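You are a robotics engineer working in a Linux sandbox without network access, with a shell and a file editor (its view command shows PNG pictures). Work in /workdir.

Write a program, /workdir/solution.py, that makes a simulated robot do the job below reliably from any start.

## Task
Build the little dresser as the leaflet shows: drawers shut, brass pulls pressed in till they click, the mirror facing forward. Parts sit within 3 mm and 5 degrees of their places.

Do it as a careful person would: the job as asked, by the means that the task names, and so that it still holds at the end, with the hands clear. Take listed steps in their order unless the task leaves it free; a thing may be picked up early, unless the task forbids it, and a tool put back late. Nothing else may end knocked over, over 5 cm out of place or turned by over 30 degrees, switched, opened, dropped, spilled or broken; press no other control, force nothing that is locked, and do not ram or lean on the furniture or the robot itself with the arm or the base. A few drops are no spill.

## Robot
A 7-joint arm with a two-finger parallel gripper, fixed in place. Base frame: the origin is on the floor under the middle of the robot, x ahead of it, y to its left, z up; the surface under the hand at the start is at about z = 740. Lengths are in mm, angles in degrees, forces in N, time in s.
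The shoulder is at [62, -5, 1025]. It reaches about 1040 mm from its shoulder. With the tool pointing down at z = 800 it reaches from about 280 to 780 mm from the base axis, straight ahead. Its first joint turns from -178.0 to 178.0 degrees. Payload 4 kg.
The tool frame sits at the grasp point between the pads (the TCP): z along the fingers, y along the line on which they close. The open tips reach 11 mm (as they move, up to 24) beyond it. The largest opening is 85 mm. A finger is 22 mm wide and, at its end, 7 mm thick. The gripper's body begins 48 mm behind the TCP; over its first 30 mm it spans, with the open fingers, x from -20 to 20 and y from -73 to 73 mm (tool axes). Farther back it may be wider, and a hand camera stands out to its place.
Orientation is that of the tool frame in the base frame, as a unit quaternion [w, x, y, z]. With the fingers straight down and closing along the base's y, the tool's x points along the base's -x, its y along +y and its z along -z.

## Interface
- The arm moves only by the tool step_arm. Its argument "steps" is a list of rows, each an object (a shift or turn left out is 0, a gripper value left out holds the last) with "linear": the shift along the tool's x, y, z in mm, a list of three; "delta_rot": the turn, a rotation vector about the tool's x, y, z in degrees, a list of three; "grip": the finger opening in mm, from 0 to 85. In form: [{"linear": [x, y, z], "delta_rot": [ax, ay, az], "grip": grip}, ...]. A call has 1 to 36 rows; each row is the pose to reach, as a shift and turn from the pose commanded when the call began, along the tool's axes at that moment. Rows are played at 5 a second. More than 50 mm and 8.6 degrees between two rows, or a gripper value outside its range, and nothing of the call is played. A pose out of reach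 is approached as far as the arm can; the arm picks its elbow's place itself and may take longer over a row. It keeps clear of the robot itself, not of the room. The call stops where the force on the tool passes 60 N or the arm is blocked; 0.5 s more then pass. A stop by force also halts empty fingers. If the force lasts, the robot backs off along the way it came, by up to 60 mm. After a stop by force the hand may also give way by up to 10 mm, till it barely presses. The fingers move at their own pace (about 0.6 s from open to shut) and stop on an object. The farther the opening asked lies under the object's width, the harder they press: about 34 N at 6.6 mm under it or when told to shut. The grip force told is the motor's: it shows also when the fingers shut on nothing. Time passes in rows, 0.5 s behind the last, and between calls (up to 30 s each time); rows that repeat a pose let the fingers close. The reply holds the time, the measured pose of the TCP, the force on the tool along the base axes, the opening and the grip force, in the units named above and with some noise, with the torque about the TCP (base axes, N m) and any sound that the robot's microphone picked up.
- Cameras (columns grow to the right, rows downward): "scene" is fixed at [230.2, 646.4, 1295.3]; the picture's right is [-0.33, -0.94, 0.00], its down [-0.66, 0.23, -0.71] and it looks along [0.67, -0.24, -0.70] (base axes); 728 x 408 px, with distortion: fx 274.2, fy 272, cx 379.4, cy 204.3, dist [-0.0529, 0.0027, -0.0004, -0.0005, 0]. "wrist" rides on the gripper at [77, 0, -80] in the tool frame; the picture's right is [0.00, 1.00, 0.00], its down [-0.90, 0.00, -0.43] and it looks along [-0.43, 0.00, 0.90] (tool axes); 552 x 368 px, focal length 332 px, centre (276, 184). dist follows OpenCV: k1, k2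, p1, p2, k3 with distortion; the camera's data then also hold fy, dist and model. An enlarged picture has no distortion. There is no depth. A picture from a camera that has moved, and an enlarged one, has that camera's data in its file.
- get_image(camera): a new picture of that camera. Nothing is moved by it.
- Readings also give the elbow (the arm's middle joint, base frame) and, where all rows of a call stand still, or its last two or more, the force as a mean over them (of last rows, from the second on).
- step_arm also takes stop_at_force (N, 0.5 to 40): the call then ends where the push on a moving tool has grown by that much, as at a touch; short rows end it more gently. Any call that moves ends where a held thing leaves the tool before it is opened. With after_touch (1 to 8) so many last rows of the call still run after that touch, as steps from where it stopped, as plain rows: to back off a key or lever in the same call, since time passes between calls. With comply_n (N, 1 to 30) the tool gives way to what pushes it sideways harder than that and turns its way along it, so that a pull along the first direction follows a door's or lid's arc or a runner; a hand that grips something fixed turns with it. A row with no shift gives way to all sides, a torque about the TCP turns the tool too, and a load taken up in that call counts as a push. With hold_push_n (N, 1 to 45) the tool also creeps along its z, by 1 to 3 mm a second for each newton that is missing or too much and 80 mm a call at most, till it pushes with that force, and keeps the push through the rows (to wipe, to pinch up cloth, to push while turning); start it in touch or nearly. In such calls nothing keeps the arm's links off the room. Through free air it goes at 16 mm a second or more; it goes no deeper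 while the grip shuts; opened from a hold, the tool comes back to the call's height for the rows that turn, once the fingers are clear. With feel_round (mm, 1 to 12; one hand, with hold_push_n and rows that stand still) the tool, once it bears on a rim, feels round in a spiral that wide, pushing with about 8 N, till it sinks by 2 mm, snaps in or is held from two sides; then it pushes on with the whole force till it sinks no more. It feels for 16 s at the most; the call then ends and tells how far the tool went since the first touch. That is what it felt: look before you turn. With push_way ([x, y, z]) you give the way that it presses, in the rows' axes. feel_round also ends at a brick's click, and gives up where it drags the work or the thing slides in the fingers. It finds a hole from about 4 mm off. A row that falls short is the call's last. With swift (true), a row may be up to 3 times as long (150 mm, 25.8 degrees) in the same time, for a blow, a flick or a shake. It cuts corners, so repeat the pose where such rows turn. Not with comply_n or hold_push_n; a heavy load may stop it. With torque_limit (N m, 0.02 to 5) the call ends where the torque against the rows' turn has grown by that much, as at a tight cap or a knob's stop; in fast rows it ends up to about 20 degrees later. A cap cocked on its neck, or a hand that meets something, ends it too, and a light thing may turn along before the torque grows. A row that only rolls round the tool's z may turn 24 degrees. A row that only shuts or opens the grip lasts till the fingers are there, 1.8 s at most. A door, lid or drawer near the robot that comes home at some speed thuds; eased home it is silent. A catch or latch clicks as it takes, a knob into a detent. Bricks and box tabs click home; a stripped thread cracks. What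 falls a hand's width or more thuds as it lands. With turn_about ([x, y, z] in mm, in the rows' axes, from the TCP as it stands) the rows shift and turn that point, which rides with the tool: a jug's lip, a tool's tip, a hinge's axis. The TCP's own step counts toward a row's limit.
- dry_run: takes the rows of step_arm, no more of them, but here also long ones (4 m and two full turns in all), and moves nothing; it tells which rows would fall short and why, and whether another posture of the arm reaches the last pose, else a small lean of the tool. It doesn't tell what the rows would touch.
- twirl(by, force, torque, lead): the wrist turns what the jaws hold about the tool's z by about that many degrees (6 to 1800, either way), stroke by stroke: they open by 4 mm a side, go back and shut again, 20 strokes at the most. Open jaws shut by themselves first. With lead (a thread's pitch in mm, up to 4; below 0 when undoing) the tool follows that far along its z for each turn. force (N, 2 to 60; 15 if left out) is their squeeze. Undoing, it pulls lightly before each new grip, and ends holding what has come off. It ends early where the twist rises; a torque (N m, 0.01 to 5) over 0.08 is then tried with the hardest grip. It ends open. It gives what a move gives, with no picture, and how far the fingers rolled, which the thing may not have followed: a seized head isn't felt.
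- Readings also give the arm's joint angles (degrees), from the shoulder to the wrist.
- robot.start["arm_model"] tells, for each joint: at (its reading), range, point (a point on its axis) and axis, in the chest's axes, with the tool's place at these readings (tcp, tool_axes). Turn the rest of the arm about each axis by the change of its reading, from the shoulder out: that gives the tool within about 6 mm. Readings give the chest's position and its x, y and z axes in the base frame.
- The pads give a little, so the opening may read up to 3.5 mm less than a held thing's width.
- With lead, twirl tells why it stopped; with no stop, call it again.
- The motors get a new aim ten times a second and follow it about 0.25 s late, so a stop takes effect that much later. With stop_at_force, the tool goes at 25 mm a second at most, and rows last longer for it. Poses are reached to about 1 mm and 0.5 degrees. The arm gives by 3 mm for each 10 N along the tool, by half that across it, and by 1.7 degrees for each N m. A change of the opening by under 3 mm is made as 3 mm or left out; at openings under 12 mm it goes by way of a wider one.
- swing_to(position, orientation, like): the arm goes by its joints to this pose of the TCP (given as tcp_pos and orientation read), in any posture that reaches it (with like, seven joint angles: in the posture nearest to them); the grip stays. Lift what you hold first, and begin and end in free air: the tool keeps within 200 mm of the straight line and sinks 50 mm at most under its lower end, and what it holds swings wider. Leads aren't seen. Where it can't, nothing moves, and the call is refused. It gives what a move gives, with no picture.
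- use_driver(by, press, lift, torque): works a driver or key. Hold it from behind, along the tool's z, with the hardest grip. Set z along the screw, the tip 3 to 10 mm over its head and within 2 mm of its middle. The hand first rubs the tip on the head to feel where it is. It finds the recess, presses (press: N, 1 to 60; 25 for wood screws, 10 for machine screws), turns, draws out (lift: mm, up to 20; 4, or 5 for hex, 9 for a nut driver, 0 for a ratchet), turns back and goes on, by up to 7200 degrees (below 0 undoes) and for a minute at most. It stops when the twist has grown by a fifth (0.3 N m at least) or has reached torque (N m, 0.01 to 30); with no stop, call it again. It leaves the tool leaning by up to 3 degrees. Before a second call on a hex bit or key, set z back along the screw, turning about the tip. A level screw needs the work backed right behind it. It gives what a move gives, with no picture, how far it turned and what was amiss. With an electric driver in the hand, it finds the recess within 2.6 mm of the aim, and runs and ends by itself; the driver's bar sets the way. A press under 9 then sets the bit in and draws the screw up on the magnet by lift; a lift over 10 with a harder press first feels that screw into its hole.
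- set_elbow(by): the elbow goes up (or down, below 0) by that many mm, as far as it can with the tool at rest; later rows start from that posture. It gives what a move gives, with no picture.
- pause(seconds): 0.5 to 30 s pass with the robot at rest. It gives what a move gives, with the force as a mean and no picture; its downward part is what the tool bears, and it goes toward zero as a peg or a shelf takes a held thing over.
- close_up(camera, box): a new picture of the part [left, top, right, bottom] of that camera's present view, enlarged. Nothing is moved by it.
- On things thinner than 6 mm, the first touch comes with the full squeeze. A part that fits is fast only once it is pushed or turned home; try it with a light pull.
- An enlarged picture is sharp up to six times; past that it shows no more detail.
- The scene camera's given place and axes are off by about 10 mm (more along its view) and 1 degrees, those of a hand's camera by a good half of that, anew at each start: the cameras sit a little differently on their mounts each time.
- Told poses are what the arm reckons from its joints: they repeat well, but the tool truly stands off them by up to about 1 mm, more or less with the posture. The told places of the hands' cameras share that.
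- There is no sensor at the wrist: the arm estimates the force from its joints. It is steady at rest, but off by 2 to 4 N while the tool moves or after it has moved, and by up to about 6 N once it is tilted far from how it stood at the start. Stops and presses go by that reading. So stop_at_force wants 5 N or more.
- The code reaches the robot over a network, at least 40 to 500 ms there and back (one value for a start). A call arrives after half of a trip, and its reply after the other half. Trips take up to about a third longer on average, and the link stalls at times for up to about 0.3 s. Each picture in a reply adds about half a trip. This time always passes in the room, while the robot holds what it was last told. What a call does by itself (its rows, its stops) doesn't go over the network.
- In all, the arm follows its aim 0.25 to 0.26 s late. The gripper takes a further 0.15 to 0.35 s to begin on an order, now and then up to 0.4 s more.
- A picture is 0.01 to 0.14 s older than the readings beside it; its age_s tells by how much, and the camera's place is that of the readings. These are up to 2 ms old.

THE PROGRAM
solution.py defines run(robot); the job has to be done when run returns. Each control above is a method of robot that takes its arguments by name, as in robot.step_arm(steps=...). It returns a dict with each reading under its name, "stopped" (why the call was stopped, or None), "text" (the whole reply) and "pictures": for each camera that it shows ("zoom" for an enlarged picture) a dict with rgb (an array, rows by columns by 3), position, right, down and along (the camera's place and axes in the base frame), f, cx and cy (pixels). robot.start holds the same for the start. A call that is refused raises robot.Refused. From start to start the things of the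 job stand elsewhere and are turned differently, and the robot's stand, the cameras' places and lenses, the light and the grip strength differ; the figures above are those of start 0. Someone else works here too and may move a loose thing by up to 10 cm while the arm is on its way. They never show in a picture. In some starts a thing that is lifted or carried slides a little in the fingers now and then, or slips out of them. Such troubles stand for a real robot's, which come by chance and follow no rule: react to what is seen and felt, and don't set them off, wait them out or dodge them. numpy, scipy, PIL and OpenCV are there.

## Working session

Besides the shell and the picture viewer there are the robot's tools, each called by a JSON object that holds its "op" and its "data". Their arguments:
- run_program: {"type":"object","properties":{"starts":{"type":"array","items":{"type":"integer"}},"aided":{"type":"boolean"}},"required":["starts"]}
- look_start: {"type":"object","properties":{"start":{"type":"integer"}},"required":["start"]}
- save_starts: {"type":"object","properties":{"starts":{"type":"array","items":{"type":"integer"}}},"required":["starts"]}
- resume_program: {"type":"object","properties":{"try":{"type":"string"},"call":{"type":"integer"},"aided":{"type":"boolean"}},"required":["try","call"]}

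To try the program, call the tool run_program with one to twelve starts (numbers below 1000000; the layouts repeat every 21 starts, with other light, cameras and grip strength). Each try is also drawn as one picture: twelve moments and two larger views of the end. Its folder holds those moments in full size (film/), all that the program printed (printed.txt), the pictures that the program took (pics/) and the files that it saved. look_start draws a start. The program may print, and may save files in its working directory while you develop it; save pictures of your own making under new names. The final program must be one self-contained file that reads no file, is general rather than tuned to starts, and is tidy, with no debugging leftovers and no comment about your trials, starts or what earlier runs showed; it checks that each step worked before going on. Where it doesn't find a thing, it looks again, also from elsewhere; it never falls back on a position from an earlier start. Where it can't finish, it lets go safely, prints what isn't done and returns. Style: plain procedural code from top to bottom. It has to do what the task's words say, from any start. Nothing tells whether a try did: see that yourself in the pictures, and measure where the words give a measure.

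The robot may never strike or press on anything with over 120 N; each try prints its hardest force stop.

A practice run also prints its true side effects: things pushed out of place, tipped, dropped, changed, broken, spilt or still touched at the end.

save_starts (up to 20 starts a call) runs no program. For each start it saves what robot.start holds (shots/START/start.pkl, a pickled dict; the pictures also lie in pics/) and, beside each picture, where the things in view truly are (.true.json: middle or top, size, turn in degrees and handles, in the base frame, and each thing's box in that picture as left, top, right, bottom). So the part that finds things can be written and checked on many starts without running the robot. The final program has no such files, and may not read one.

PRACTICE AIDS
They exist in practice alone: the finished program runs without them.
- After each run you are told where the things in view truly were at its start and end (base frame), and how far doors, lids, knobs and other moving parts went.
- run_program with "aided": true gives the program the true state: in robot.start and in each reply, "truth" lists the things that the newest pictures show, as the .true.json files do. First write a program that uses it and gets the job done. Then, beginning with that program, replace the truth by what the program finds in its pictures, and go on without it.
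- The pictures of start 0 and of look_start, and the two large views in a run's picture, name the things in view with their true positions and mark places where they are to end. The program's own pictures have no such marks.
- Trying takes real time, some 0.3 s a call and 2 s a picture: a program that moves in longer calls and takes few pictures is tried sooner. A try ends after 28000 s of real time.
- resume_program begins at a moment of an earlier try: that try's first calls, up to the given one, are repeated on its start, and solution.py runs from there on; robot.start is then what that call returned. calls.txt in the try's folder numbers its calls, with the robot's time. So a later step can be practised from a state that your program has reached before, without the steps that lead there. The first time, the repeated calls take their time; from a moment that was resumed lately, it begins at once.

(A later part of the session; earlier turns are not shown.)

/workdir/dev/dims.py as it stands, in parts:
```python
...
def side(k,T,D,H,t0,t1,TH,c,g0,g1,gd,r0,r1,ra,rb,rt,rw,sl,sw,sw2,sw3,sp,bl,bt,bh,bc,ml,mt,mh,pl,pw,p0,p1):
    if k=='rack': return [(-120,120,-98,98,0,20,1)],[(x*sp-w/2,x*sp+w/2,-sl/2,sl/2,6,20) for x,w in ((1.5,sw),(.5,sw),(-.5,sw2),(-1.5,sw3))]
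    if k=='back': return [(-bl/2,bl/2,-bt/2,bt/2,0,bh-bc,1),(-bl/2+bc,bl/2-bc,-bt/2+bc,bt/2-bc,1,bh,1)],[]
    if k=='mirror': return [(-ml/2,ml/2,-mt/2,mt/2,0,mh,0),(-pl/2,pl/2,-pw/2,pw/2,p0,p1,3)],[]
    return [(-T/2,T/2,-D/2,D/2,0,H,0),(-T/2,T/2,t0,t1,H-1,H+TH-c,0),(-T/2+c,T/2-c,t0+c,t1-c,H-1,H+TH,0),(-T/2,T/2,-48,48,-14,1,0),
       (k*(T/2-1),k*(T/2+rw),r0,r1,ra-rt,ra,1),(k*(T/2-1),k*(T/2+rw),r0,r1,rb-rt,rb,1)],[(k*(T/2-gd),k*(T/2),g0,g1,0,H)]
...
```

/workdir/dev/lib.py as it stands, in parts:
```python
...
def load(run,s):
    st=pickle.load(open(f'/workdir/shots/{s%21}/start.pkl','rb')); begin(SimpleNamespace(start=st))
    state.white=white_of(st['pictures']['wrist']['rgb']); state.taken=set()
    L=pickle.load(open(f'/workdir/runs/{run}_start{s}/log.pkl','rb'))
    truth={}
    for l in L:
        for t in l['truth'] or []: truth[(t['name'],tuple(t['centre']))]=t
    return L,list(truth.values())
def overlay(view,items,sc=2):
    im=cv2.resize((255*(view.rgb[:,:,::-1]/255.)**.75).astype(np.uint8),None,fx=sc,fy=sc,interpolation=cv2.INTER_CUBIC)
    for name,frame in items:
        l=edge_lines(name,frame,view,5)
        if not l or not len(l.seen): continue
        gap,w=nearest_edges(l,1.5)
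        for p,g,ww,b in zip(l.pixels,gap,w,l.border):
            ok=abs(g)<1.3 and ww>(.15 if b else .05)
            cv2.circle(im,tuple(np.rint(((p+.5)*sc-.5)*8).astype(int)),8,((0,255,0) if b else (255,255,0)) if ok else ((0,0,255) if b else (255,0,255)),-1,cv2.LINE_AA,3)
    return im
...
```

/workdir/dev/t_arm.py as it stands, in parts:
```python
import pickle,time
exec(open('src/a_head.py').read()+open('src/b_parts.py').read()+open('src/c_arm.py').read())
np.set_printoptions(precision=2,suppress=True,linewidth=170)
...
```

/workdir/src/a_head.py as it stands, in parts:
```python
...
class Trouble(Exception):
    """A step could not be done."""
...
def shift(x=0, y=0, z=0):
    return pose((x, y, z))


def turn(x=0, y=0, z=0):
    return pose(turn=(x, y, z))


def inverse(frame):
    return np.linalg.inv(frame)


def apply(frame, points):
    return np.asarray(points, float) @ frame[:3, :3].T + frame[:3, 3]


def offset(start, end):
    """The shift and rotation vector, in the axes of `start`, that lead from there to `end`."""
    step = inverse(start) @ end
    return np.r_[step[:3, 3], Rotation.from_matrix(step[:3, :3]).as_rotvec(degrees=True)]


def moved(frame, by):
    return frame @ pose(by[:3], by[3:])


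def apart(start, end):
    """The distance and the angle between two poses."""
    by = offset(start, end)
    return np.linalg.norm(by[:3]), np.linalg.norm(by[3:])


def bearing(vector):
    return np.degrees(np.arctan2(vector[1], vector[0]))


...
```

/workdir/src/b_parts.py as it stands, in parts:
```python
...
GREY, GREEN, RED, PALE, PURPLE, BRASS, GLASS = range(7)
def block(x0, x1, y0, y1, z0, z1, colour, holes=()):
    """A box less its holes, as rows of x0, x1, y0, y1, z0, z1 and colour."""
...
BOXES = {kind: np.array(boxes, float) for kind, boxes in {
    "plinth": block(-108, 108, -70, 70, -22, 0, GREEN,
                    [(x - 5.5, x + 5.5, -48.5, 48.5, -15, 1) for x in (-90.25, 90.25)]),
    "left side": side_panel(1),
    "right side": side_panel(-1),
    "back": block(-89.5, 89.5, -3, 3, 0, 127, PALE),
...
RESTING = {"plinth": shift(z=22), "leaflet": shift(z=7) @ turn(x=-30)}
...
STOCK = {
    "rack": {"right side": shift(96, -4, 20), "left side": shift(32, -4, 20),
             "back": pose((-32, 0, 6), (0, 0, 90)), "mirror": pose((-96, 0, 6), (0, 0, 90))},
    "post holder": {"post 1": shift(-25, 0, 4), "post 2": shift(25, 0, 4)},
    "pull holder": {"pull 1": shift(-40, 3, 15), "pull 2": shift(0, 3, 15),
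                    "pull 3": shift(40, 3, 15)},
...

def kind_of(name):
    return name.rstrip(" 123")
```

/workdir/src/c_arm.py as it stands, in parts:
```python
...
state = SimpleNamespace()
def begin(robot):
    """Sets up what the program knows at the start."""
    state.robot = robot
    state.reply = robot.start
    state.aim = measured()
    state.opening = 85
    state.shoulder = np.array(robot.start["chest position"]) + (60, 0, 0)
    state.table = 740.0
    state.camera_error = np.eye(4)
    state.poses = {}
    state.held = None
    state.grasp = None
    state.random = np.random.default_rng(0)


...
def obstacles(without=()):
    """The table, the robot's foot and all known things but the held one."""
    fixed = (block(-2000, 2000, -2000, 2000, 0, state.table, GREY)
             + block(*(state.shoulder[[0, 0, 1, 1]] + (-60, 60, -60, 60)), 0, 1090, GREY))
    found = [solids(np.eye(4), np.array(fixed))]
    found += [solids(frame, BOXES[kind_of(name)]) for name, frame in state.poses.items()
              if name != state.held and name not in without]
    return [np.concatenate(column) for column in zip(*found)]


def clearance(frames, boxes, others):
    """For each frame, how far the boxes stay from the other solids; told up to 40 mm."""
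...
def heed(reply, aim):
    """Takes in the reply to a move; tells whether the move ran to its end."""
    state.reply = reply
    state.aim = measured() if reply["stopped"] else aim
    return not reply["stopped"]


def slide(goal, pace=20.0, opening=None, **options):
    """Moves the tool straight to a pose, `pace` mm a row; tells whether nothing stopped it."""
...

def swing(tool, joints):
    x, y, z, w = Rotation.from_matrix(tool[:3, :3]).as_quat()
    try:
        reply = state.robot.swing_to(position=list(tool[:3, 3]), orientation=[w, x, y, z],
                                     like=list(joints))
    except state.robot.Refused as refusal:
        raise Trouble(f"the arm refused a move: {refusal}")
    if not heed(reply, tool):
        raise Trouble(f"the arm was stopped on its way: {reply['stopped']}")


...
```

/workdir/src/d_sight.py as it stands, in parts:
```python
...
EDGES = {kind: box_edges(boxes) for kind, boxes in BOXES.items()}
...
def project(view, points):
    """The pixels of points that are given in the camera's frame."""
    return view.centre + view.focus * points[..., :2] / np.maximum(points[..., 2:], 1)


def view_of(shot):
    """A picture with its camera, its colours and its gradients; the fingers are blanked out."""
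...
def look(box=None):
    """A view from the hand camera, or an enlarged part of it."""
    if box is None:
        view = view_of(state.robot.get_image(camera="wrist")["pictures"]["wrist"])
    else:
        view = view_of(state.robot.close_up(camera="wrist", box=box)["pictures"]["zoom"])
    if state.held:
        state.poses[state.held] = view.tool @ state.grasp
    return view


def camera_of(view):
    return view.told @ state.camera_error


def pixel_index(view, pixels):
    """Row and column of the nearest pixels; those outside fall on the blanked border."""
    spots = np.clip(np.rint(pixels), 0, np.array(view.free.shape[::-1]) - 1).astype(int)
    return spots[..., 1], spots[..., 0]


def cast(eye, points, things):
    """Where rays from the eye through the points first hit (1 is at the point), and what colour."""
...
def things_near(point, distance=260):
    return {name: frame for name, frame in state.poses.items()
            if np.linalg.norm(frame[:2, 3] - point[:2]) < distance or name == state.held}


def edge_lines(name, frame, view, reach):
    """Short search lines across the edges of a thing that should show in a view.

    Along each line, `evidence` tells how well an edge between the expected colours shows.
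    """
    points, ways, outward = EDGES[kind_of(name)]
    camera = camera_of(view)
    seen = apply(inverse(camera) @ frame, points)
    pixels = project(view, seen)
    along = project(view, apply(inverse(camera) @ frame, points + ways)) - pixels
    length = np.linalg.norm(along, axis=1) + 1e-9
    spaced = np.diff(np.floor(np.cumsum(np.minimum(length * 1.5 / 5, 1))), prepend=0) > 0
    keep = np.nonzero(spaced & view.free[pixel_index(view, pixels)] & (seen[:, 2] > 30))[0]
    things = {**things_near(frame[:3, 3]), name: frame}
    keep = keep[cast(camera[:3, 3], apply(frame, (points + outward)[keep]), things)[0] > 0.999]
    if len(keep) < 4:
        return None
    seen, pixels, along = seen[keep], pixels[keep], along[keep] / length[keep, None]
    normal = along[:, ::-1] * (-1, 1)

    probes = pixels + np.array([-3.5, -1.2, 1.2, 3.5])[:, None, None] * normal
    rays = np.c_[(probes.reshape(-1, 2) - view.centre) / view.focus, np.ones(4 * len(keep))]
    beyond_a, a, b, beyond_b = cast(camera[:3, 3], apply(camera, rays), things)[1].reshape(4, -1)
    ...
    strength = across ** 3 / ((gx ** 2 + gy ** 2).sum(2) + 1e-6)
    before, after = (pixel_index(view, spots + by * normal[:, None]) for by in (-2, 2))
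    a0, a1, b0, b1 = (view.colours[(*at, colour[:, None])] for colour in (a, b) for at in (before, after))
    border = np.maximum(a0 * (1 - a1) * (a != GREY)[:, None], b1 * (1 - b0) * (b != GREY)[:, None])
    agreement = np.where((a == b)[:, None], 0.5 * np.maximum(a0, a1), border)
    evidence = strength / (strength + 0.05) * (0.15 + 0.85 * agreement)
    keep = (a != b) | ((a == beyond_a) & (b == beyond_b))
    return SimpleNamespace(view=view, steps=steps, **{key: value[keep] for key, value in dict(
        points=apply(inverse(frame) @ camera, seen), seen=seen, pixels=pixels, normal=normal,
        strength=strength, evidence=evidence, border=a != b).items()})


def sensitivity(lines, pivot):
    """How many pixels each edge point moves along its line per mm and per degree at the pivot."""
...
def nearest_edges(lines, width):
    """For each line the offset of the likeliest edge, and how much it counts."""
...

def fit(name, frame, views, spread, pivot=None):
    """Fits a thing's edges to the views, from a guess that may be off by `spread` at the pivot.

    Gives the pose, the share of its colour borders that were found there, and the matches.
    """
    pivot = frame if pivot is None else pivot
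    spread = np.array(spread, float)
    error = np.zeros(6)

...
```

View /workdir/dev/g1.png

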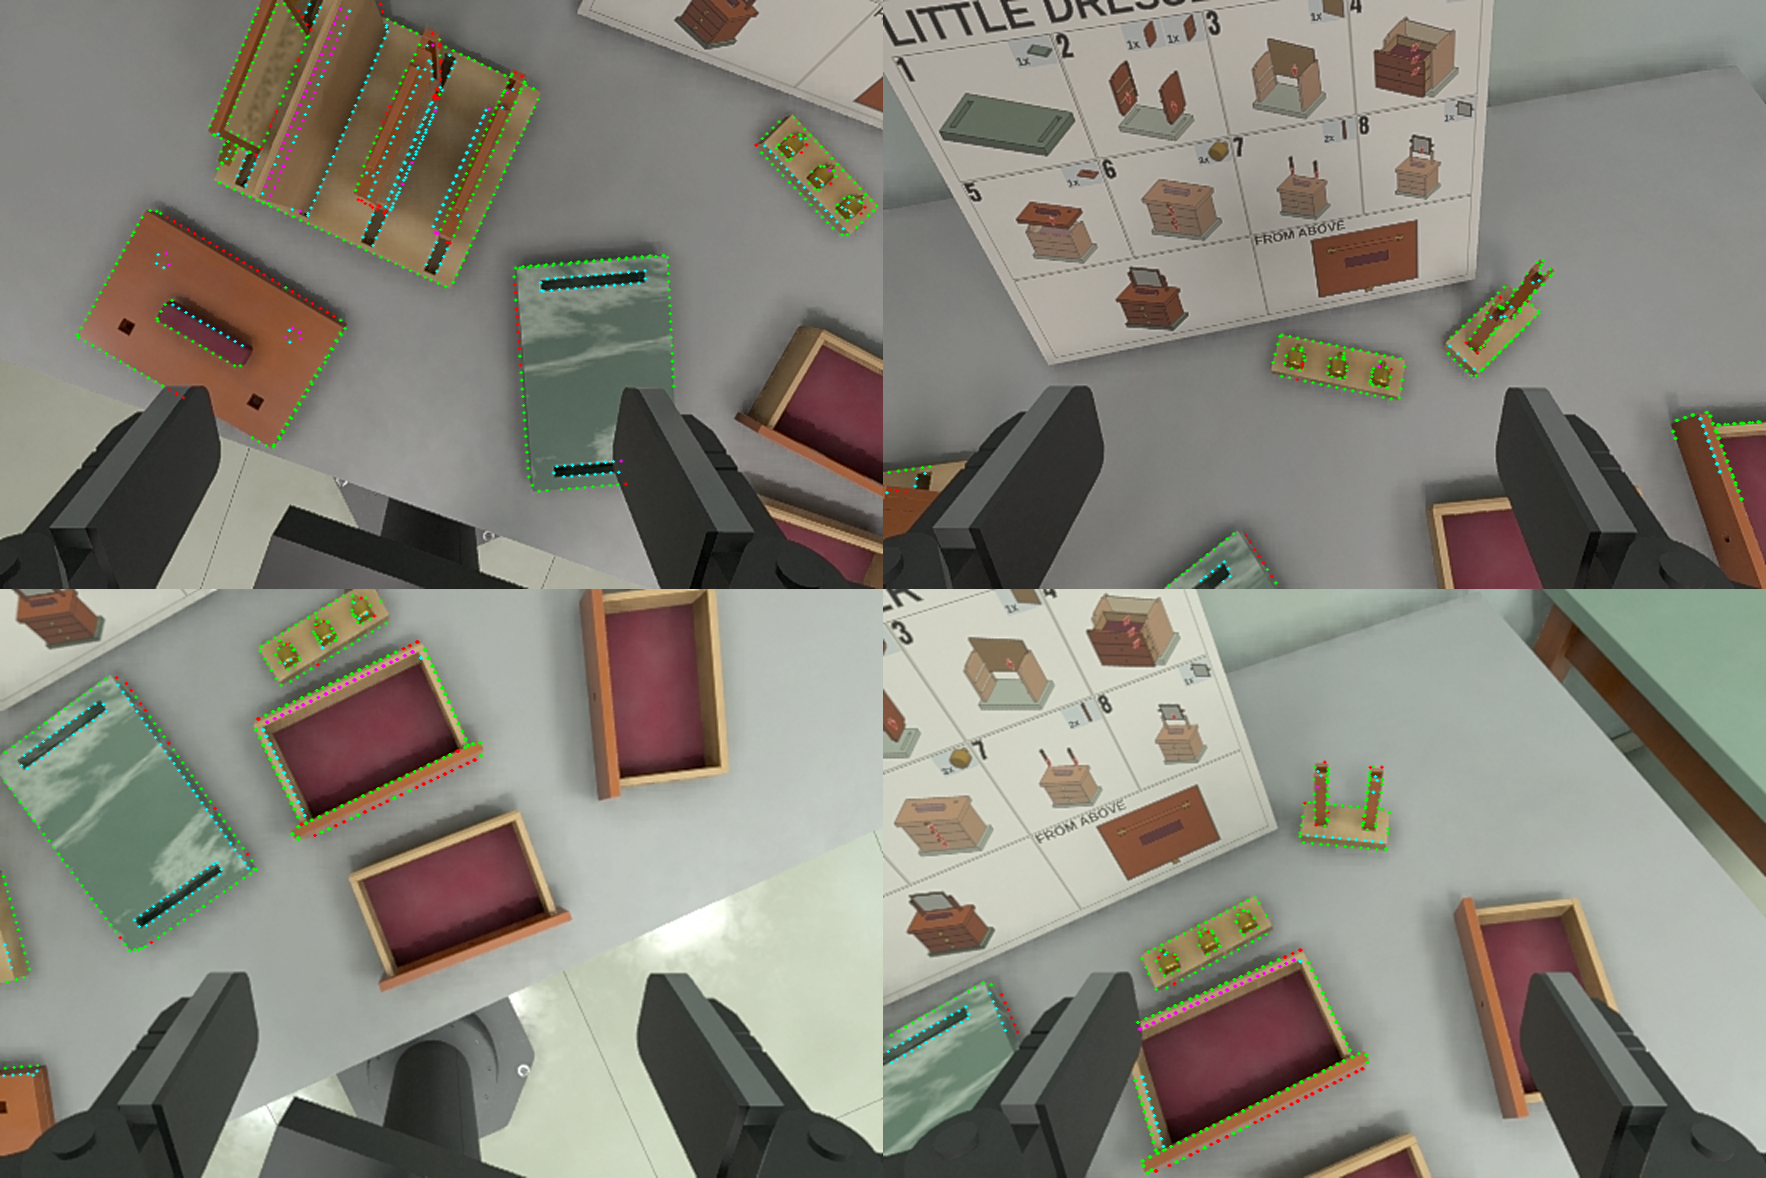

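```bash
cd /workdir && python3 - <<'E'
s=open('src/d_sight.py').read()
a=s.index('def edge_lines('); 
s=s.replace('''def edge_lines(name, frame, view, reach):
    """Short search lines across the edges of a thing that should show in a view.
''','''def edge_lines(name, things, view, reach):
    """Short search lines across those edges of one of the things that should show in a view.
''').replace('''    camera = camera_of(view)
    seen = apply(inverse(camera) @ frame, points)
''','''    camera, frame = camera_of(view), things[name]
    seen = apply(inverse(camera) @ frame, points)
''').replace('''    things = {**things_near(frame[:3, 3]), name: frame}
    keep = keep[cast''','''    keep = keep[cast''')
s=s.replace('''        points=apply(inverse(frame) @ camera, seen), seen=seen,''','''        seen=seen,''')
s=s[:s.index('def fit(')]+'''def with_riders(name, frame):
    """A thing's pose, with those of the parts that are in it or on it."""
    return {name: frame, **{part: frame @ place for part, place in state.riders.get(name, {}).items()}}


def note(name, frame):
    """Notes where a thing is; what rides on it goes along."""
    state.poses.update(with_riders(name, frame))
    for stand, riders in state.riders.items():
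        if name in riders:
            riders[name] = inverse(state.poses[stand]) @ frame


def middle_of(name, frame):
    return apply(frame, EDGES[kind_of(name)][0].mean(0))


def fit(name, frame, views, spread, pivot=None):
    """Fits a thing's edges to the views, from a guess that may be off by `spread` at the pivot.

    Gives the pose, the share of the expected edges that were found there, and the matches.
    """
    pivot = frame if pivot is None else pivot
    spread = np.array(spread, float)
    error = np.zeros(6)

    def lines_now(scale):
        group = with_riders(name, moved(pivot, error) @ inverse(pivot) @ frame)
        things = {**things_near(frame[:3, 3]), **group}
        doubt = 2.5 * scale * (spread[:3].max() + 1.5 * spread[3:].max())
        found = [edge_lines(part, things, view, np.clip(doubt * view.focus / np.linalg.norm(
            middle_of(part, place) - view.told[:3, 3]), 5, 60))
            for part, place in group.items() for view in views]
        return [(lines, sensitivity(lines, moved(pivot, error))) for lines in found
                if lines and len(lines.seen)]

    for scale in (1, 0.6, 0.3, 0.12):
        trials = state.random.normal(size=(1200, 6)) * spread * scale
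        trials[:300] *= 0.3
        score = -0.5 * (((error + trials) / spread) ** 2).sum(1)
        for lines, slope in lines_now(scale):
            moves = slope @ trials.T
            width = np.maximum(0.3 * moves.std(1), 0.8)[:, None, None]
            fade = 1 + ((lines.steps[:, None] - lines.steps) / width) ** 2
            cells = np.rint((moves - lines.steps[0]) / np.diff(lines.steps)[0]).astype(int)
            score += 2 * np.take_along_axis((lines.evidence[:, None] / fade).max(2),
                                            np.clip(cells, 0, len(lines.steps) - 1), 1).sum(0)
        error += trials[np.argsort(-score)[:4]].mean(0)

    for width in (2.5, 1.5, 1.2):
        matches = [(lines, slope, *nearest_edges(lines, width)) for lines, slope in lines_now(0)]
        if not matches:
            return frame, 0, []
        slope, gap, worth = (np.concatenate(column) for column in list(zip(*matches))[1:])
        noise = np.concatenate([np.hypot(0.5, 0.25 * m[0].view.focus / m[0].seen[:, 2]) for m in matches])
        step = np.zeros(6)
        for _ in range(5):
            weight = worth / noise ** 2 / (1 + ((gap - slope @ step) / (width * noise)) ** 2) ** 2
            step = np.linalg.solve(slope.T * weight @ slope + np.diag(spread ** -2),
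                                   slope.T @ (weight * gap) - error / spread ** 2)
        error += step
    border = np.concatenate([m[0].border for m in matches])
    hit = (np.abs(gap - slope @ step) < 2.2 * noise) & (worth > np.where(border, 0.15, 0.08))
    counts = np.where(border, 1, 0.3)
    return moved(pivot, error) @ inverse(pivot) @ frame, counts @ hit / (counts.sum() + 2), matches


def colour_match(name, frame, view, moves=np.zeros((1, 3)), rays=300):
    """How well a view shows the colours of a thing at this pose, for each of some small shifts."""
    things = with_riders(name, frame)
    targets = []
    for part, place in things.items():
        boxes = BOXES[kind_of(part)]
        picks = boxes[state.random.integers(len(boxes), size=rays // len(things))]
        targets.append(apply(place, state.random.uniform(picks[:, 0:6:2] - 8, picks[:, 1:6:2] + 8)))
    targets = np.concatenate(targets)
    colour = cast(camera_of(view)[:3, 3], targets, things)[1]
    middle = middle_of(name, frame)
    pixels = pixels_of(view, targets) + (pixels_of(view, middle + moves) - pixels_of(view, middle))[:, None]
    weight = (colour != GLASS) / np.maximum(np.bincount(colour)[colour], rays / 12)
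    return view.colours[(*pixel_index(view, pixels), colour)] @ weight / max(weight.sum(), 2)


def best_view(point, views):
    """The view that shows the surroundings of a point most freely."""
    ring = point + 70 * np.array(list(product((-1, -0.4, 0.4, 1), (-1, -0.4, 0.4, 1), (0,))))
    return max(views, key=lambda view: view.free[pixel_index(view, pixels_of(view, ring))].mean()
               - np.linalg.norm(view.told[:3, 3] - point) / 3000)


def search(name, views, around, radius):
    """A few poses on the table, best first, at which the views show the colours of a thing."""
    rest = RESTING.get(kind_of(name), np.eye(4))
    middle = middle_of(name, rest)
    group = with_riders(name, rest)
    own = np.setdiff1d(np.concatenate([BOXES[kind_of(part)][:, 6] for part in group]), (GREY, GLASS))
    others = obstacles(without=[*group, "table", "leaflet"])
    square = np.array(list(product(np.linspace(-1, 1, 9), np.linspace(-1, 1, 9), (0,))))
    found = []
    for x, y in product(np.arange(-radius, radius + 1, 50), repeat=2):
        spot = np.array([around[0] + x, around[1] + y, state.table + middle[2]])
        if (not 180 < np.linalg.norm((spot - state.shoulder)[:2]) < 950
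                or clearance(shift(*spot), np.array([[-1, 1, -1, 1, -99, 1]]), others) < 0):
            continue
        view = best_view(spot, views)
        at = pixel_index(view, pixels_of(view, spot + max(35, middle[2]) * square))
        if (view.colours[at][:, own.astype(int)].sum(1) * view.free[at]).mean() > 0.08:
            for yaw in range(0, 360, 10):
                frame = shift(*spot) @ turn(z=yaw) @ shift(*-middle) @ rest
                scores = colour_match(name, frame, view, 24 * square)
                found.append((scores.max(), shift(*24 * square[scores.argmax()]) @ frame))
    distinct = []
    for score, frame in sorted(found, key=lambda entry: -entry[0]):
        if score < 0.55 or len(distinct) == 4:
            break
        if (all(d > 40 or a > 35 for d, a in (apart(frame, other) for other in distinct))
                and clearance(frame, BOXES[kind_of(name)], others) > -12):
            distinct.append(frame)
    return distinct


def face_right_way(name, view):
    """Turns the noted top or pull holder half round if its holes or pins show on the other side."""
    def fitness(frame):
        if name == "top":
            holes = pixels_of(view, apply(frame, list(product((-72, -68, 68, 72), (35, 39), (20,)))))
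            return -view.rgb[pixel_index(view, holes)][view.free[pixel_index(view, holes)], 0].mean()
        heads = apply(frame, list(product((-46, -34, -6, 6, 34, 46), (-10, -7), (16,))))
        return view.colours[pixel_index(view, pixels_of(view, heads))][:, BRASS].mean()

    if name in ("top", "pull holder"):
        note(name, max(state.poses[name], state.poses[name] @ turn(z=180), key=fitness))


def find(name, views, around, radius):
    """Looks for a thing on the table and notes its pose; tells whether it was found."""
    best_merit, best = 0.9 if name == "leaflet" else 1.25, None
    for frame in search(name, views, around, radius):
        view = best_view(middle_of(name, frame), views)
        for spread in ((6, 6, 2, 0.4, 0.4, 4), (2, 2, 2, 0.4, 0.4, 1.5)):
            frame, share, _ = fit(name, frame, [view], spread)
        merit = share + colour_match(name, frame, view, rays=2000)[0]
        if merit > best_merit:
            best_merit, best = merit, (frame, view)
    if best:
        note(name, best[0])
        face_right_way(name, best[1])
    return best is not None


def solve_camera(sightings, plinth):
    """The camera's error on its mount and the plinth's pose that suit the fits of all views."""
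    def misses(x):
        found = []
        for frame, (lines, _, gap, worth) in sightings:
            to_camera = inverse(moved(lines.view.told, x[:6])) @ moved(plinth, x[6:])
            seen = apply(to_camera @ inverse(frame) @ camera_of(lines.view), lines.seen)
            miss = ((project(lines.view, seen) - lines.pixels) * lines.normal).sum(1) - gap
            found.append(miss * np.sqrt(worth))
        return found

    spread = np.array([2, 2, 2, 0.2, 0.2, 0.2, 20, 20, 0.5, 0.03, 0.03, 5])
    x = least_squares(lambda x: np.concatenate([*misses(x), x / spread]), np.zeros(12),
                      loss="soft_l1", f_scale=0.7).x
    return moved(np.eye(4), x[:6]), moved(plinth, x[6:]), max(np.median(np.abs(m)) for m in misses(x))


def upright(frame):
    return shift(*frame[:3, 3]) @ turn(z=bearing(frame[:3, 0]))


def resting(name, frame):
    """The nearest pose in which the thing rests on the table."""
    return (shift(z=state.table - frame[2, 3]) @ upright(frame)
            @ RESTING.get(kind_of(name), np.eye(4)))


'''
s=s.replace('''def pixel_index(''','''def pixels_of(view, points):
    return project(view, apply(inverse(camera_of(view)), points))


def pixel_index(''')
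s=s.replace('''    if state.held:
        state.poses[state.held] = view.tool @ state.grasp
    return view''','''    state.aim = view.tool
    if state.held:
        state.poses[state.held] = view.tool @ state.grasp
    return view''')
open('src/d_sight.py','w').write(s)

s=open('src/c_arm.py').read()
s=s.replace('''    fixed = (block(-2000, 2000, -2000, 2000, 0, state.table, GREY)
             + block(*(state.shoulder[[0, 0, 1, 1]] + (-60, 60, -60, 60)), 0, 1090, GREY))
''','''    fixed = block(*(state.shoulder[[0, 0, 1, 1]] + (-60, 60, -60, 60)), 0, 1090, GREY)
    if "table" not in without:
        fixed += block(-2000, 2000, -2000, 2000, 0, state.table + state.unseen, GREY)
''')
s=s.replace('''    state.poses = {}
''','''    state.unseen = 220
    state.poses = {}
    state.riders = {stand: dict(parts) for stand, parts in STOCK.items()}
''')
s=s.replace('''    except state.robot.Refused as refusal:
        raise Trouble(f"the arm refused a move: {refusal}")
    if not heed(reply, tool):
        raise Trouble(f"the arm was stopped on its way: {reply['stopped']}")
''','''        arrived = heed(reply, tool)
    except state.robot.Refused:
        arrived = slide(tool)
    if not arrived:
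        raise Trouble(f"the arm was stopped on its way: {state.reply['stopped']}")
''')
s=s.replace('''def swing(tool, joints):
''','''def swing(tool, joints):
    """Moves to a nearby pose by the joints, or else straight."""
''')
open('src/c_arm.py','w').write(s)
s=open('src/b_parts.py').read()
s=s.replace('''

def kind_of''','''LEVELS = (0, 42.2, 84.7)
PLACES = {"plinth": np.eye(4), "left side": shift(x=-90.25), "right side": shift(x=90.25),
          "back": shift(y=53.8), "top": shift(z=128), "mirror": shift(0, 37, 162),
          "post 1": shift(-70, 37, 136), "post 2": shift(70, 37, 136),
          **{f"drawer {i + 1}": shift(0, -56, z) for i, z in enumerate(LEVELS)},
          **{f"pull {i + 1}": shift(0, -65, z + 21) for i, z in enumerate(LEVELS)}}


def kind_of''')
open('src/b_parts.py','w').write(s)
s=open('dev/lib.py').read()
s=s.replace("; state.taken=set()","").replace("l=edge_lines(name,frame,view,5)","l=edge_lines(name,dict(items),view,5)")
open('dev/lib.py','w').write(s)
E
cat > dev/t_see.py <<'E'
exec(open('/workdir/dev/lib.py').read())
ims=[]
for s in (5,13,16):
    L,truth=load('011',s); print(s,state.white)
    V=[view_of(l) for l in L if l['tag']=='survey']
    t=time.time()
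    for name in ('plinth','drawer 1','drawer 2','drawer 3','top','rack','post holder','pull holder','leaflet'):
        if not find(name,V,(60,0),900): print('MISSING',name)
    print(time.time()-t)
    M=[]
    for l in L:
        if l['tag']=='plinth':
            v=view_of(l); F,sh,m=fit('plinth',state.poses['plinth'],[v],(8,8,5,.8,.8,1.5)); F,sh,m=fit('plinth',F,[v],(2,2,2,.5,.5,.5)); M+=[(F,m[0])]
    E,F,res=solve_camera(M,resting('plinth',state.poses['plinth']))
    print('cal',offset(np.eye(4),E),F[:3,3],bearing(F[:3,0]),F[:2,2]*57.3,np.array(res))
    state.camera_error=E
    for name in ('plinth','drawer 1','drawer 2','drawer 3','top','rack','post holder','pull holder','leaflet'):
        if name in state.poses:
            v=best_view(middle_of(name,state.poses[name]),V)
            F,sh,m=fit(name,resting(name,state.poses[name]),[v],(6,6,.5,.1,.1,1.5)); note(name,F)
            B=BOXES[kind_of(name)]; c=apply(F,(B[:,0:6:2].min(0)+B[:,1:6:2].max(0))/2)
            t=min(truth,key=lambda t:np.linalg.norm(c-t['centre'])); print('  ',name,t['name'],c-t['centre'],round((bearing(F[:3,0])-t['yaw']+180)%360-180,1),round(sh,2),colour_match(name,F,v,rays=2000))
E
python3 dev/t_see.py
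```

```text
5 [0.01 0.03]
68.8448121547699
cal [ 4.24  3.09  2.56 -0.06 -0.11 -0.09] [432.86 -26.11 762.27] -154.82137058263726 [-0.02  0.  ] 0.2562815672550314
   plinth dresser plinth [ 0.8   0.86 -0.16] -179.9 0.95 [0.9]
   drawer 1 little drawer [ 0.37 -0.24  0.01] -0.3 0.91 [0.88]
   drawer 2 little drawer [ 1.07  0.09 -0.27] 0.1 0.74 [0.87]
   drawer 3 little drawer [0.21 0.42 0.1 ] 0.2 0.74 [0.83]
   top dresser top [0.12 0.71 0.09] 0.0 0.81 [0.92]
   rack panel rack [0.82 0.96 0.3 ] 0.4 0.8 [0.75]
   post holder post holder [ 0.47 -0.83 -0.08] -179.9 0.92 [0.9]
   pull holder knob holder [ 0.52  0.39 -0.03] -0.4 0.9 [0.88]
   leaflet dresser leaflet [-17.28  -1.1    1.  ] 0.3 0.44 [0.78]
13 [-0.05  0.06]
64.61696600914001
cal [-1.54  3.74 -1.9   0.29 -0.01 -0.04] [409.42 447.98 760.99] -125.50329634923573 [-0. -0.] 0.2046746519063184
   plinth dresser plinth [-0.85  1.33 -0.28] 179.5 0.96 [0.82]
   drawer 1 little drawer [ 0.71  1.3  -0.19] 0.0 0.81 [0.83]
   drawer 2 little drawer [-0.29  1.89 -0.11] 0.1 0.71 [0.84]
   drawer 3 little drawer [ 0.13  1.96 -0.21] 0.3 0.7 [0.83]
   top dresser top [-0.42  0.69 -0.56] 0.0 0.97 [0.9]
   rack panel rack [ 0.39  2.68 -0.2 ] 0.3 0.67 [0.77]
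   post holder mirror post [  5.47 -23.07 -45.09] -0.0 0.89 [0.93]
   pull holder knob holder [-0.63  1.77 -0.04] 0.3 0.93 [0.88]
   leaflet dresser leaflet [-13.39 -13.41   0.6 ] 0.3 0.46 [0.77]
16 [0.03 0.08]
76.1520676612854
cal [ 3.93 -1.26  1.38 -0.26  0.02  0.77] [529.4  -22.35 761.39] -115.01926896428085 [ 0. -0.] 0.26778670808369204
   plinth dresser plinth [-0.54  0.49 -0.1 ] -0.0 0.97 [0.89]
   drawer 1 little drawer [-0.34 -0.25 -0.33] -0.3 0.93 [0.88]
   drawer 2 little drawer [ 0.15  0.12 -0.29] 0.6 0.91 [0.87]
   drawer 3 little drawer [-0.4   0.6  -0.11] -0.3 0.61 [0.84]
   top dresser top [-0.79  1.03 -0.37] 0.2 0.98 [0.9]
   rack panel rack [-0.83  1.19  0.53] 0.2 0.76 [0.73]
   post holder post holder [-0.37  1.54 -0.2 ] 0.3 0.9 [0.92]
   pull holder knob holder [-0.15  0.45  0.09] 0.4 0.93 [0.82]
   leaflet dresser leaflet [-18.1    0.54   0.9 ] -0.3 0.53 [0.77]
```

```bash
cd /workdir && ls -la . src dev runs && cat src/a_head.py src/b_parts.py
```

```text
.:
total 52
drwxr-xr-x  8 agent agent  4096 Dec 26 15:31 .
drwxr-xr-x 22 root  root   4096 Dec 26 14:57 ..
drwxr-xr-x  2 agent agent  4096 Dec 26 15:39 dev
drwxr-xr-x  2 agent agent  4096 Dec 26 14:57 pics
drwxr-xr-x 19 agent agent  4096 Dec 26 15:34 runs
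drwxr-xr-x 22 agent agent  4096 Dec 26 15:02 shots
-rw-r--r--  1 agent agent 18328 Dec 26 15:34 solution.py
drwxr-xr-x  2 agent agent  4096 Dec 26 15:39 src
drwxr-xr-x  3 agent agent  4096 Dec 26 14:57 start0

dev:
total 20356
drwxr-xr-x 2 agent agent    4096 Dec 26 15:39 .
drwxr-xr-x 8 agent agent    4096 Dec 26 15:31 ..
-rw-r--r-- 1 agent agent    2628 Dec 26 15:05 base.py
-rw-r--r-- 1 agent agent     256 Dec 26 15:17 cal0.npy
-rw-r--r-- 1 agent agent    1748 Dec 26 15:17 cal0.py
-rw-r--r-- 1 agent agent    4923 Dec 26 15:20 dims.py
-rw-r--r-- 1 agent agent     791 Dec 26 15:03 e1.py
-rw-r--r-- 1 agent agent     539 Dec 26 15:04 e2.py
-rw-r--r-- 1 agent agent    1454 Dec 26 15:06 e3.py
-rw-r--r-- 1 agent agent    1815 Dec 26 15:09 e4.py
-rw-r--r-- 1 agent agent    2247 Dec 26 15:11 e5.py
-rw-r--r-- 1 agent agent    1808 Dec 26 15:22 e6.py
-rw-r--r-- 1 agent agent  968022 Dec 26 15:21 fit0.png
-rw-r--r-- 1 agent agent  958545 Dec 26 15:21 fit1.png
-rw-r--r-- 1 agent agent  866336 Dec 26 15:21 fit2.png
-rw-r--r-- 1 agent agent  977594 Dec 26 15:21 fit3.png
-rw-r--r-- 1 agent agent  938186 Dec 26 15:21 fit4.png
-rw-r--r-- 1 agent agent  900851 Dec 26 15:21 fit5.png
-rw-r--r-- 1 agent agent  921438 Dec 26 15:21 fit6.png
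-rw-r--r-- 1 agent agent  237074 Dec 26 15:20 fitk0.png
-rw-r--r-- 1 agent agent  241732 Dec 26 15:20 fitk1.png
-rw-r--r-- 1 agent agent  806460 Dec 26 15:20 fitk2.png
-rw-r--r-- 1 agent agent 2381692 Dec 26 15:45 g1.png
-rw-r--r-- 1 agent agent 2223022 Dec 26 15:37 g2.png
-rw-r--r-- 1 agent agent     626 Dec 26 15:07 grid.py
-rw-r--r-- 1 agent agent    2324 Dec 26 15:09 kin.py
-rw-r--r-- 1 agent agent    1460 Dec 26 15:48 lib.py
-rw-r--r-- 1 agent agent     973 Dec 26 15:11 nav.py
-rw-r--r-- 1 agent agent 4044593 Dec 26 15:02 ov0.png
-rw-r--r-- 1 agent agent 4236946 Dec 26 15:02 ov1.png
-rw-r--r-- 1 agent agent     774 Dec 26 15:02 overview.py
-rw-r--r-- 1 agent agent     633 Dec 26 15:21 r1.py
-rw-r--r-- 1 agent agent     397 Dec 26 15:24 r2.py
-rw-r--r-- 1 agent agent    1472 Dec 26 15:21 rect.py
-rw-r--r-- 1 agent agent     970 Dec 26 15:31 t_arm.py
-rw-r--r-- 1 agent agent     796 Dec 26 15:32 t_arm2.py
-rw-r--r-- 1 agent agent     508 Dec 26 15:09 t_kin.py
-rw-r--r-- 1 agent agent     375 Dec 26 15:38 t_leaf.py
-rw-r--r-- 1 agent agent    1368 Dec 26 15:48 t_see.py
-rw-r--r-- 1 agent agent    3645 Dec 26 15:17 vis.py
-rw-r--r-- 1 agent agent    2064 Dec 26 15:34 x_survey.py

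runs:
total 76
drwxr-xr-x 19 agent agent 4096 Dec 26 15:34 .
drwxr-xr-x  8 agent agent 4096 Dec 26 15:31 ..
drwxr-xr-x  3 agent agent 4096 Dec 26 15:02 002_start1
drwxr-xr-x  4 agent agent 4096 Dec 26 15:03 003_start0
drwxr-xr-x  4 agent agent 4096 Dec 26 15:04 004_start0
drwxr-xr-x  4 agent agent 4096 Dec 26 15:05 005_start0
drwxr-xr-x  4 agent agent 4096 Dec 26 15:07 006_start0
drwxr-xr-x  4 agent agent 4096 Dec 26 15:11 007_start3
drwxr-xr-x  4 agent agent 4096 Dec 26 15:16 008_start0
drwxr-xr-x  4 agent agent 4096 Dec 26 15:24 009_start0
drwxr-xr-x  4 agent agent 4096 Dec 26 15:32 010_start13
drwxr-xr-x  4 agent agent 4096 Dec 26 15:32 010_start16
drwxr-xr-x  4 agent agent 4096 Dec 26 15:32 010_start2
drwxr-xr-x  4 agent agent 4096 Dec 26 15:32 010_start4
drwxr-xr-x  4 agent agent 4096 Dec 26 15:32 010_start5
drwxr-xr-x  4 agent agent 4096 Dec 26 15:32 010_start8
drwxr-xr-x  4 agent agent 4096 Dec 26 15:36 011_start13
drwxr-xr-x  4 agent agent 4096 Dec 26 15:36 011_start16
drwxr-xr-x  4 agent agent 4096 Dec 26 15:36 011_start5

src:
total 52
drwxr-xr-x 2 agent agent  4096 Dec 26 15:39 .
drwxr-xr-x 8 agent agent  4096 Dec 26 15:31 ..
-rw-r--r-- 1 agent agent  1907 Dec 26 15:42 a_head.py
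-rw-r--r-- 1 agent agent  4216 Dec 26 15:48 b_parts.py
-rw-r--r-- 1 agent agent 11096 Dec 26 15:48 c_arm.py
-rw-r--r-- 1 agent agent 18675 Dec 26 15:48 d_sight.py
"""Builds the little dresser from its kit, step by step as the leaflet shows.

Every thing of the kit has a model made of boxes.  The hand camera finds the things by their
colours and measures them by their edges; the same boxes keep the arm's ways clear.
Lengths are in mm, angles in degrees, forces in N.  A pose is a 4x4 matrix.
"""
from itertools import product
from types import SimpleNamespace

import cv2
import numpy as np
from scipy.optimize import least_squares
from scipy.spatial.transform import Rotation


class Trouble(Exception):
    """A step could not be done."""


# ---------------------------------------------------------------- poses

def pose(shift=(0, 0, 0), turn=(0, 0, 0)):
    """The pose with this shift and rotation vector."""
    result = np.eye(4)
    result[:3, :3] = cv2.Rodrigues(np.radians(np.asarray(turn, float)))[0]
    result[:3, 3] = shift
    return result


def shift(x=0, y=0, z=0):
    return pose((x, y, z))


def turn(x=0, y=0, z=0):
    return pose(turn=(x, y, z))


def inverse(frame):
    return np.linalg.inv(frame)


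def apply(frame, points):
    return np.asarray(points, float) @ frame[:3, :3].T + frame[:3, 3]


def offset(start, end):
    """The shift and rotation vector, in the axes of `start`, that lead from there to `end`."""
    step = inverse(start) @ end
    return np.r_[step[:3, 3], Rotation.from_matrix(step[:3, :3]).as_rotvec(degrees=True)]


def moved(frame, by):
    return frame @ pose(by[:3], by[3:])


def apart(start, end):
    """The distance and the angle between two poses."""
    by = offset(start, end)
    return np.linalg.norm(by[:3]), np.linalg.norm(by[3:])


def bearing(vector):
    return np.degrees(np.arctan2(vector[1], vector[0]))


def downward(heading=0, lean=0):
    """Fingers down, the camera's side towards `heading`, the tips swung that way by `lean`."""
    return turn(z=heading) @ turn(x=180) @ turn(y=lean)


# ---------------------------------------------------------------- the kit

GREY, GREEN, RED, PALE, PURPLE, BRASS, GLASS = range(7)


def block(x0, x1, y0, y1, z0, z1, colour, holes=()):
    """A box less its holes, as rows of x0, x1, y0, y1, z0, z1 and colour."""
    boxes = [[*sorted((x0, x1)), *sorted((y0, y1)), z0, z1, colour]]
    for hole in holes:
        hole = np.sort(np.reshape(hole, (3, 2))).ravel()
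        rest = []
        for box in boxes:
            if any(hole[i] >= box[i + 1] or hole[i + 1] <= box[i] for i in (0, 2, 4)):
                rest.append(box)
                continue
            for i in (4, 2, 0):
                if hole[i] > box[i]:
                    rest.append(box[:i + 1] + [hole[i]] + box[i + 2:])
                    box[i] = hole[i]
                if hole[i + 1] < box[i + 1]:
                    rest.append(box[:i] + [hole[i + 1]] + box[i + 1:])
                    box[i + 1] = hole[i + 1]
        boxes = rest
    return boxes


def side_panel(inward):
    return (block(-5, 5, -56, 64, 0, 128, RED, [(0, 6 * inward, 50.3, 57.3, -1, 129)])
            + block(-5, 5, -48, 48, -14, 0, RED) + block(-5, 5, -38, 38, 128, 135, RED)
            + block(5 * inward, 12 * inward, -53.5, 47, 37, 42, PALE)
            + block(5 * inward, 12 * inward, -53.5, 47, 79.5, 84.5, PALE))


# In a part's own frame x runs along the dresser's width, y to its back and z up.
BOXES = {kind: np.array(boxes, float) for kind, boxes in {
    "plinth": block(-108, 108, -70, 70, -22, 0, GREEN,
                    [(x - 5.5, x + 5.5, -48.5, 48.5, -15, 1) for x in (-90.25, 90.25)]),
    "left side": side_panel(1),
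    "right side": side_panel(-1),
    "back": block(-89.5, 89.5, -3, 3, 0, 127, PALE),
    "drawer": block(-93.7, 93.7, -9, 0, 0, 40, RED) + block(-78, 78, 0, 97, 0, 4, PURPLE)
    + block(-84, 84, 0, 103, 0, 32.4, PALE, [(-78, 78, -1, 97, -1, 33)]),
    "top": block(-105.8, 105.8, -69, 69, 0, 20, RED,
                 [(x - 6.5, x + 6.5, 30.5, 43.5, 8, 21) for x in (-70, 70)])
    + block(-42.5, 42.5, -10, 10, 20, 36, PURPLE),
    "pull": block(-8, 8, -14, 0, -8, 8, BRASS) + block(-3, 3, 0, 8, -3, 3, BRASS),
    "post": block(-6, 6, -6, 6, 0, 80, RED)
    + block(-6, 6, -7.5, 7.5, 80, 98, RED, [(-7, 7, -3.5, 3.5, 82, 99)]),
    "mirror": block(-61, 61, -4, 4, 0, 100, RED, [(-53, 53, -5, -3, 8, 92)])
    + block(-53, 53, -4, -3, 8, 92, GLASS)
    + block(-79, -61, -3, 3, 56, 68, BRASS) + block(61, 79, -3, 3, 56, 68, BRASS),
    "rack": block(-120, 120, -98, 98, 0, 20, PALE,
                  [(x - half, x + half, -93, 93, 6, 21)
                   for x, half in ((96, 5.85), (32, 5.85), (-32, 4), (-96, 5))]),
    "post holder": block(-45, 45, -20, 20, 0, 16, PALE,
                         [(x - 6.9, x + 6.9, -6.9, 6.9, 4, 17) for x in (-25, 25)]),
    "pull holder": block(-60, 60, -18, 18, 0, 12, PALE,
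                         [(x - 8.35, x + 8.35, -12, 3.3, 7, 13) for x in (-40, 0, 40)]),
    "leaflet": block(-210, 210, 0, 12, 0, 297, GREY) + block(50, 148, -1, 0, 18, 83, RED)
    + block(-128, -78, -1, 0, 22, 65, RED) + block(-185, -120, -1, 0, 210, 238, GREEN),
}.items()}

# How the things that stand free rest on the table.
RESTING = {"plinth": shift(z=22), "leaflet": shift(z=7) @ turn(x=-30)}

# Where the parts wait in their stands, and where they go on the plinth.
STOCK = {
    "rack": {"right side": shift(96, -4, 20), "left side": shift(32, -4, 20),
             "back": pose((-32, 0, 6), (0, 0, 90)), "mirror": pose((-96, 0, 6), (0, 0, 90))},
    "post holder": {"post 1": shift(-25, 0, 4), "post 2": shift(25, 0, 4)},
    "pull holder": {"pull 1": shift(-40, 3, 15), "pull 2": shift(0, 3, 15),
                    "pull 3": shift(40, 3, 15)},
}
LEVELS = (0, 42.2, 84.7)
PLACES = {"plinth": np.eye(4), "left side": shift(x=-90.25), "right side": shift(x=90.25),
          "back": shift(y=53.8), "top": shift(z=128), "mirror": shift(0, 37, 162),
          "post 1": shift(-70, 37, 136), "post 2": shift(70, 37, 136),
          **{f"drawer {i + 1}": shift(0, -56, z) for i, z in enumerate(LEVELS)},
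          **{f"pull {i + 1}": shift(0, -65, z + 21) for i, z in enumerate(LEVELS)}}


def kind_of(name):
    return name.rstrip(" 123")
```

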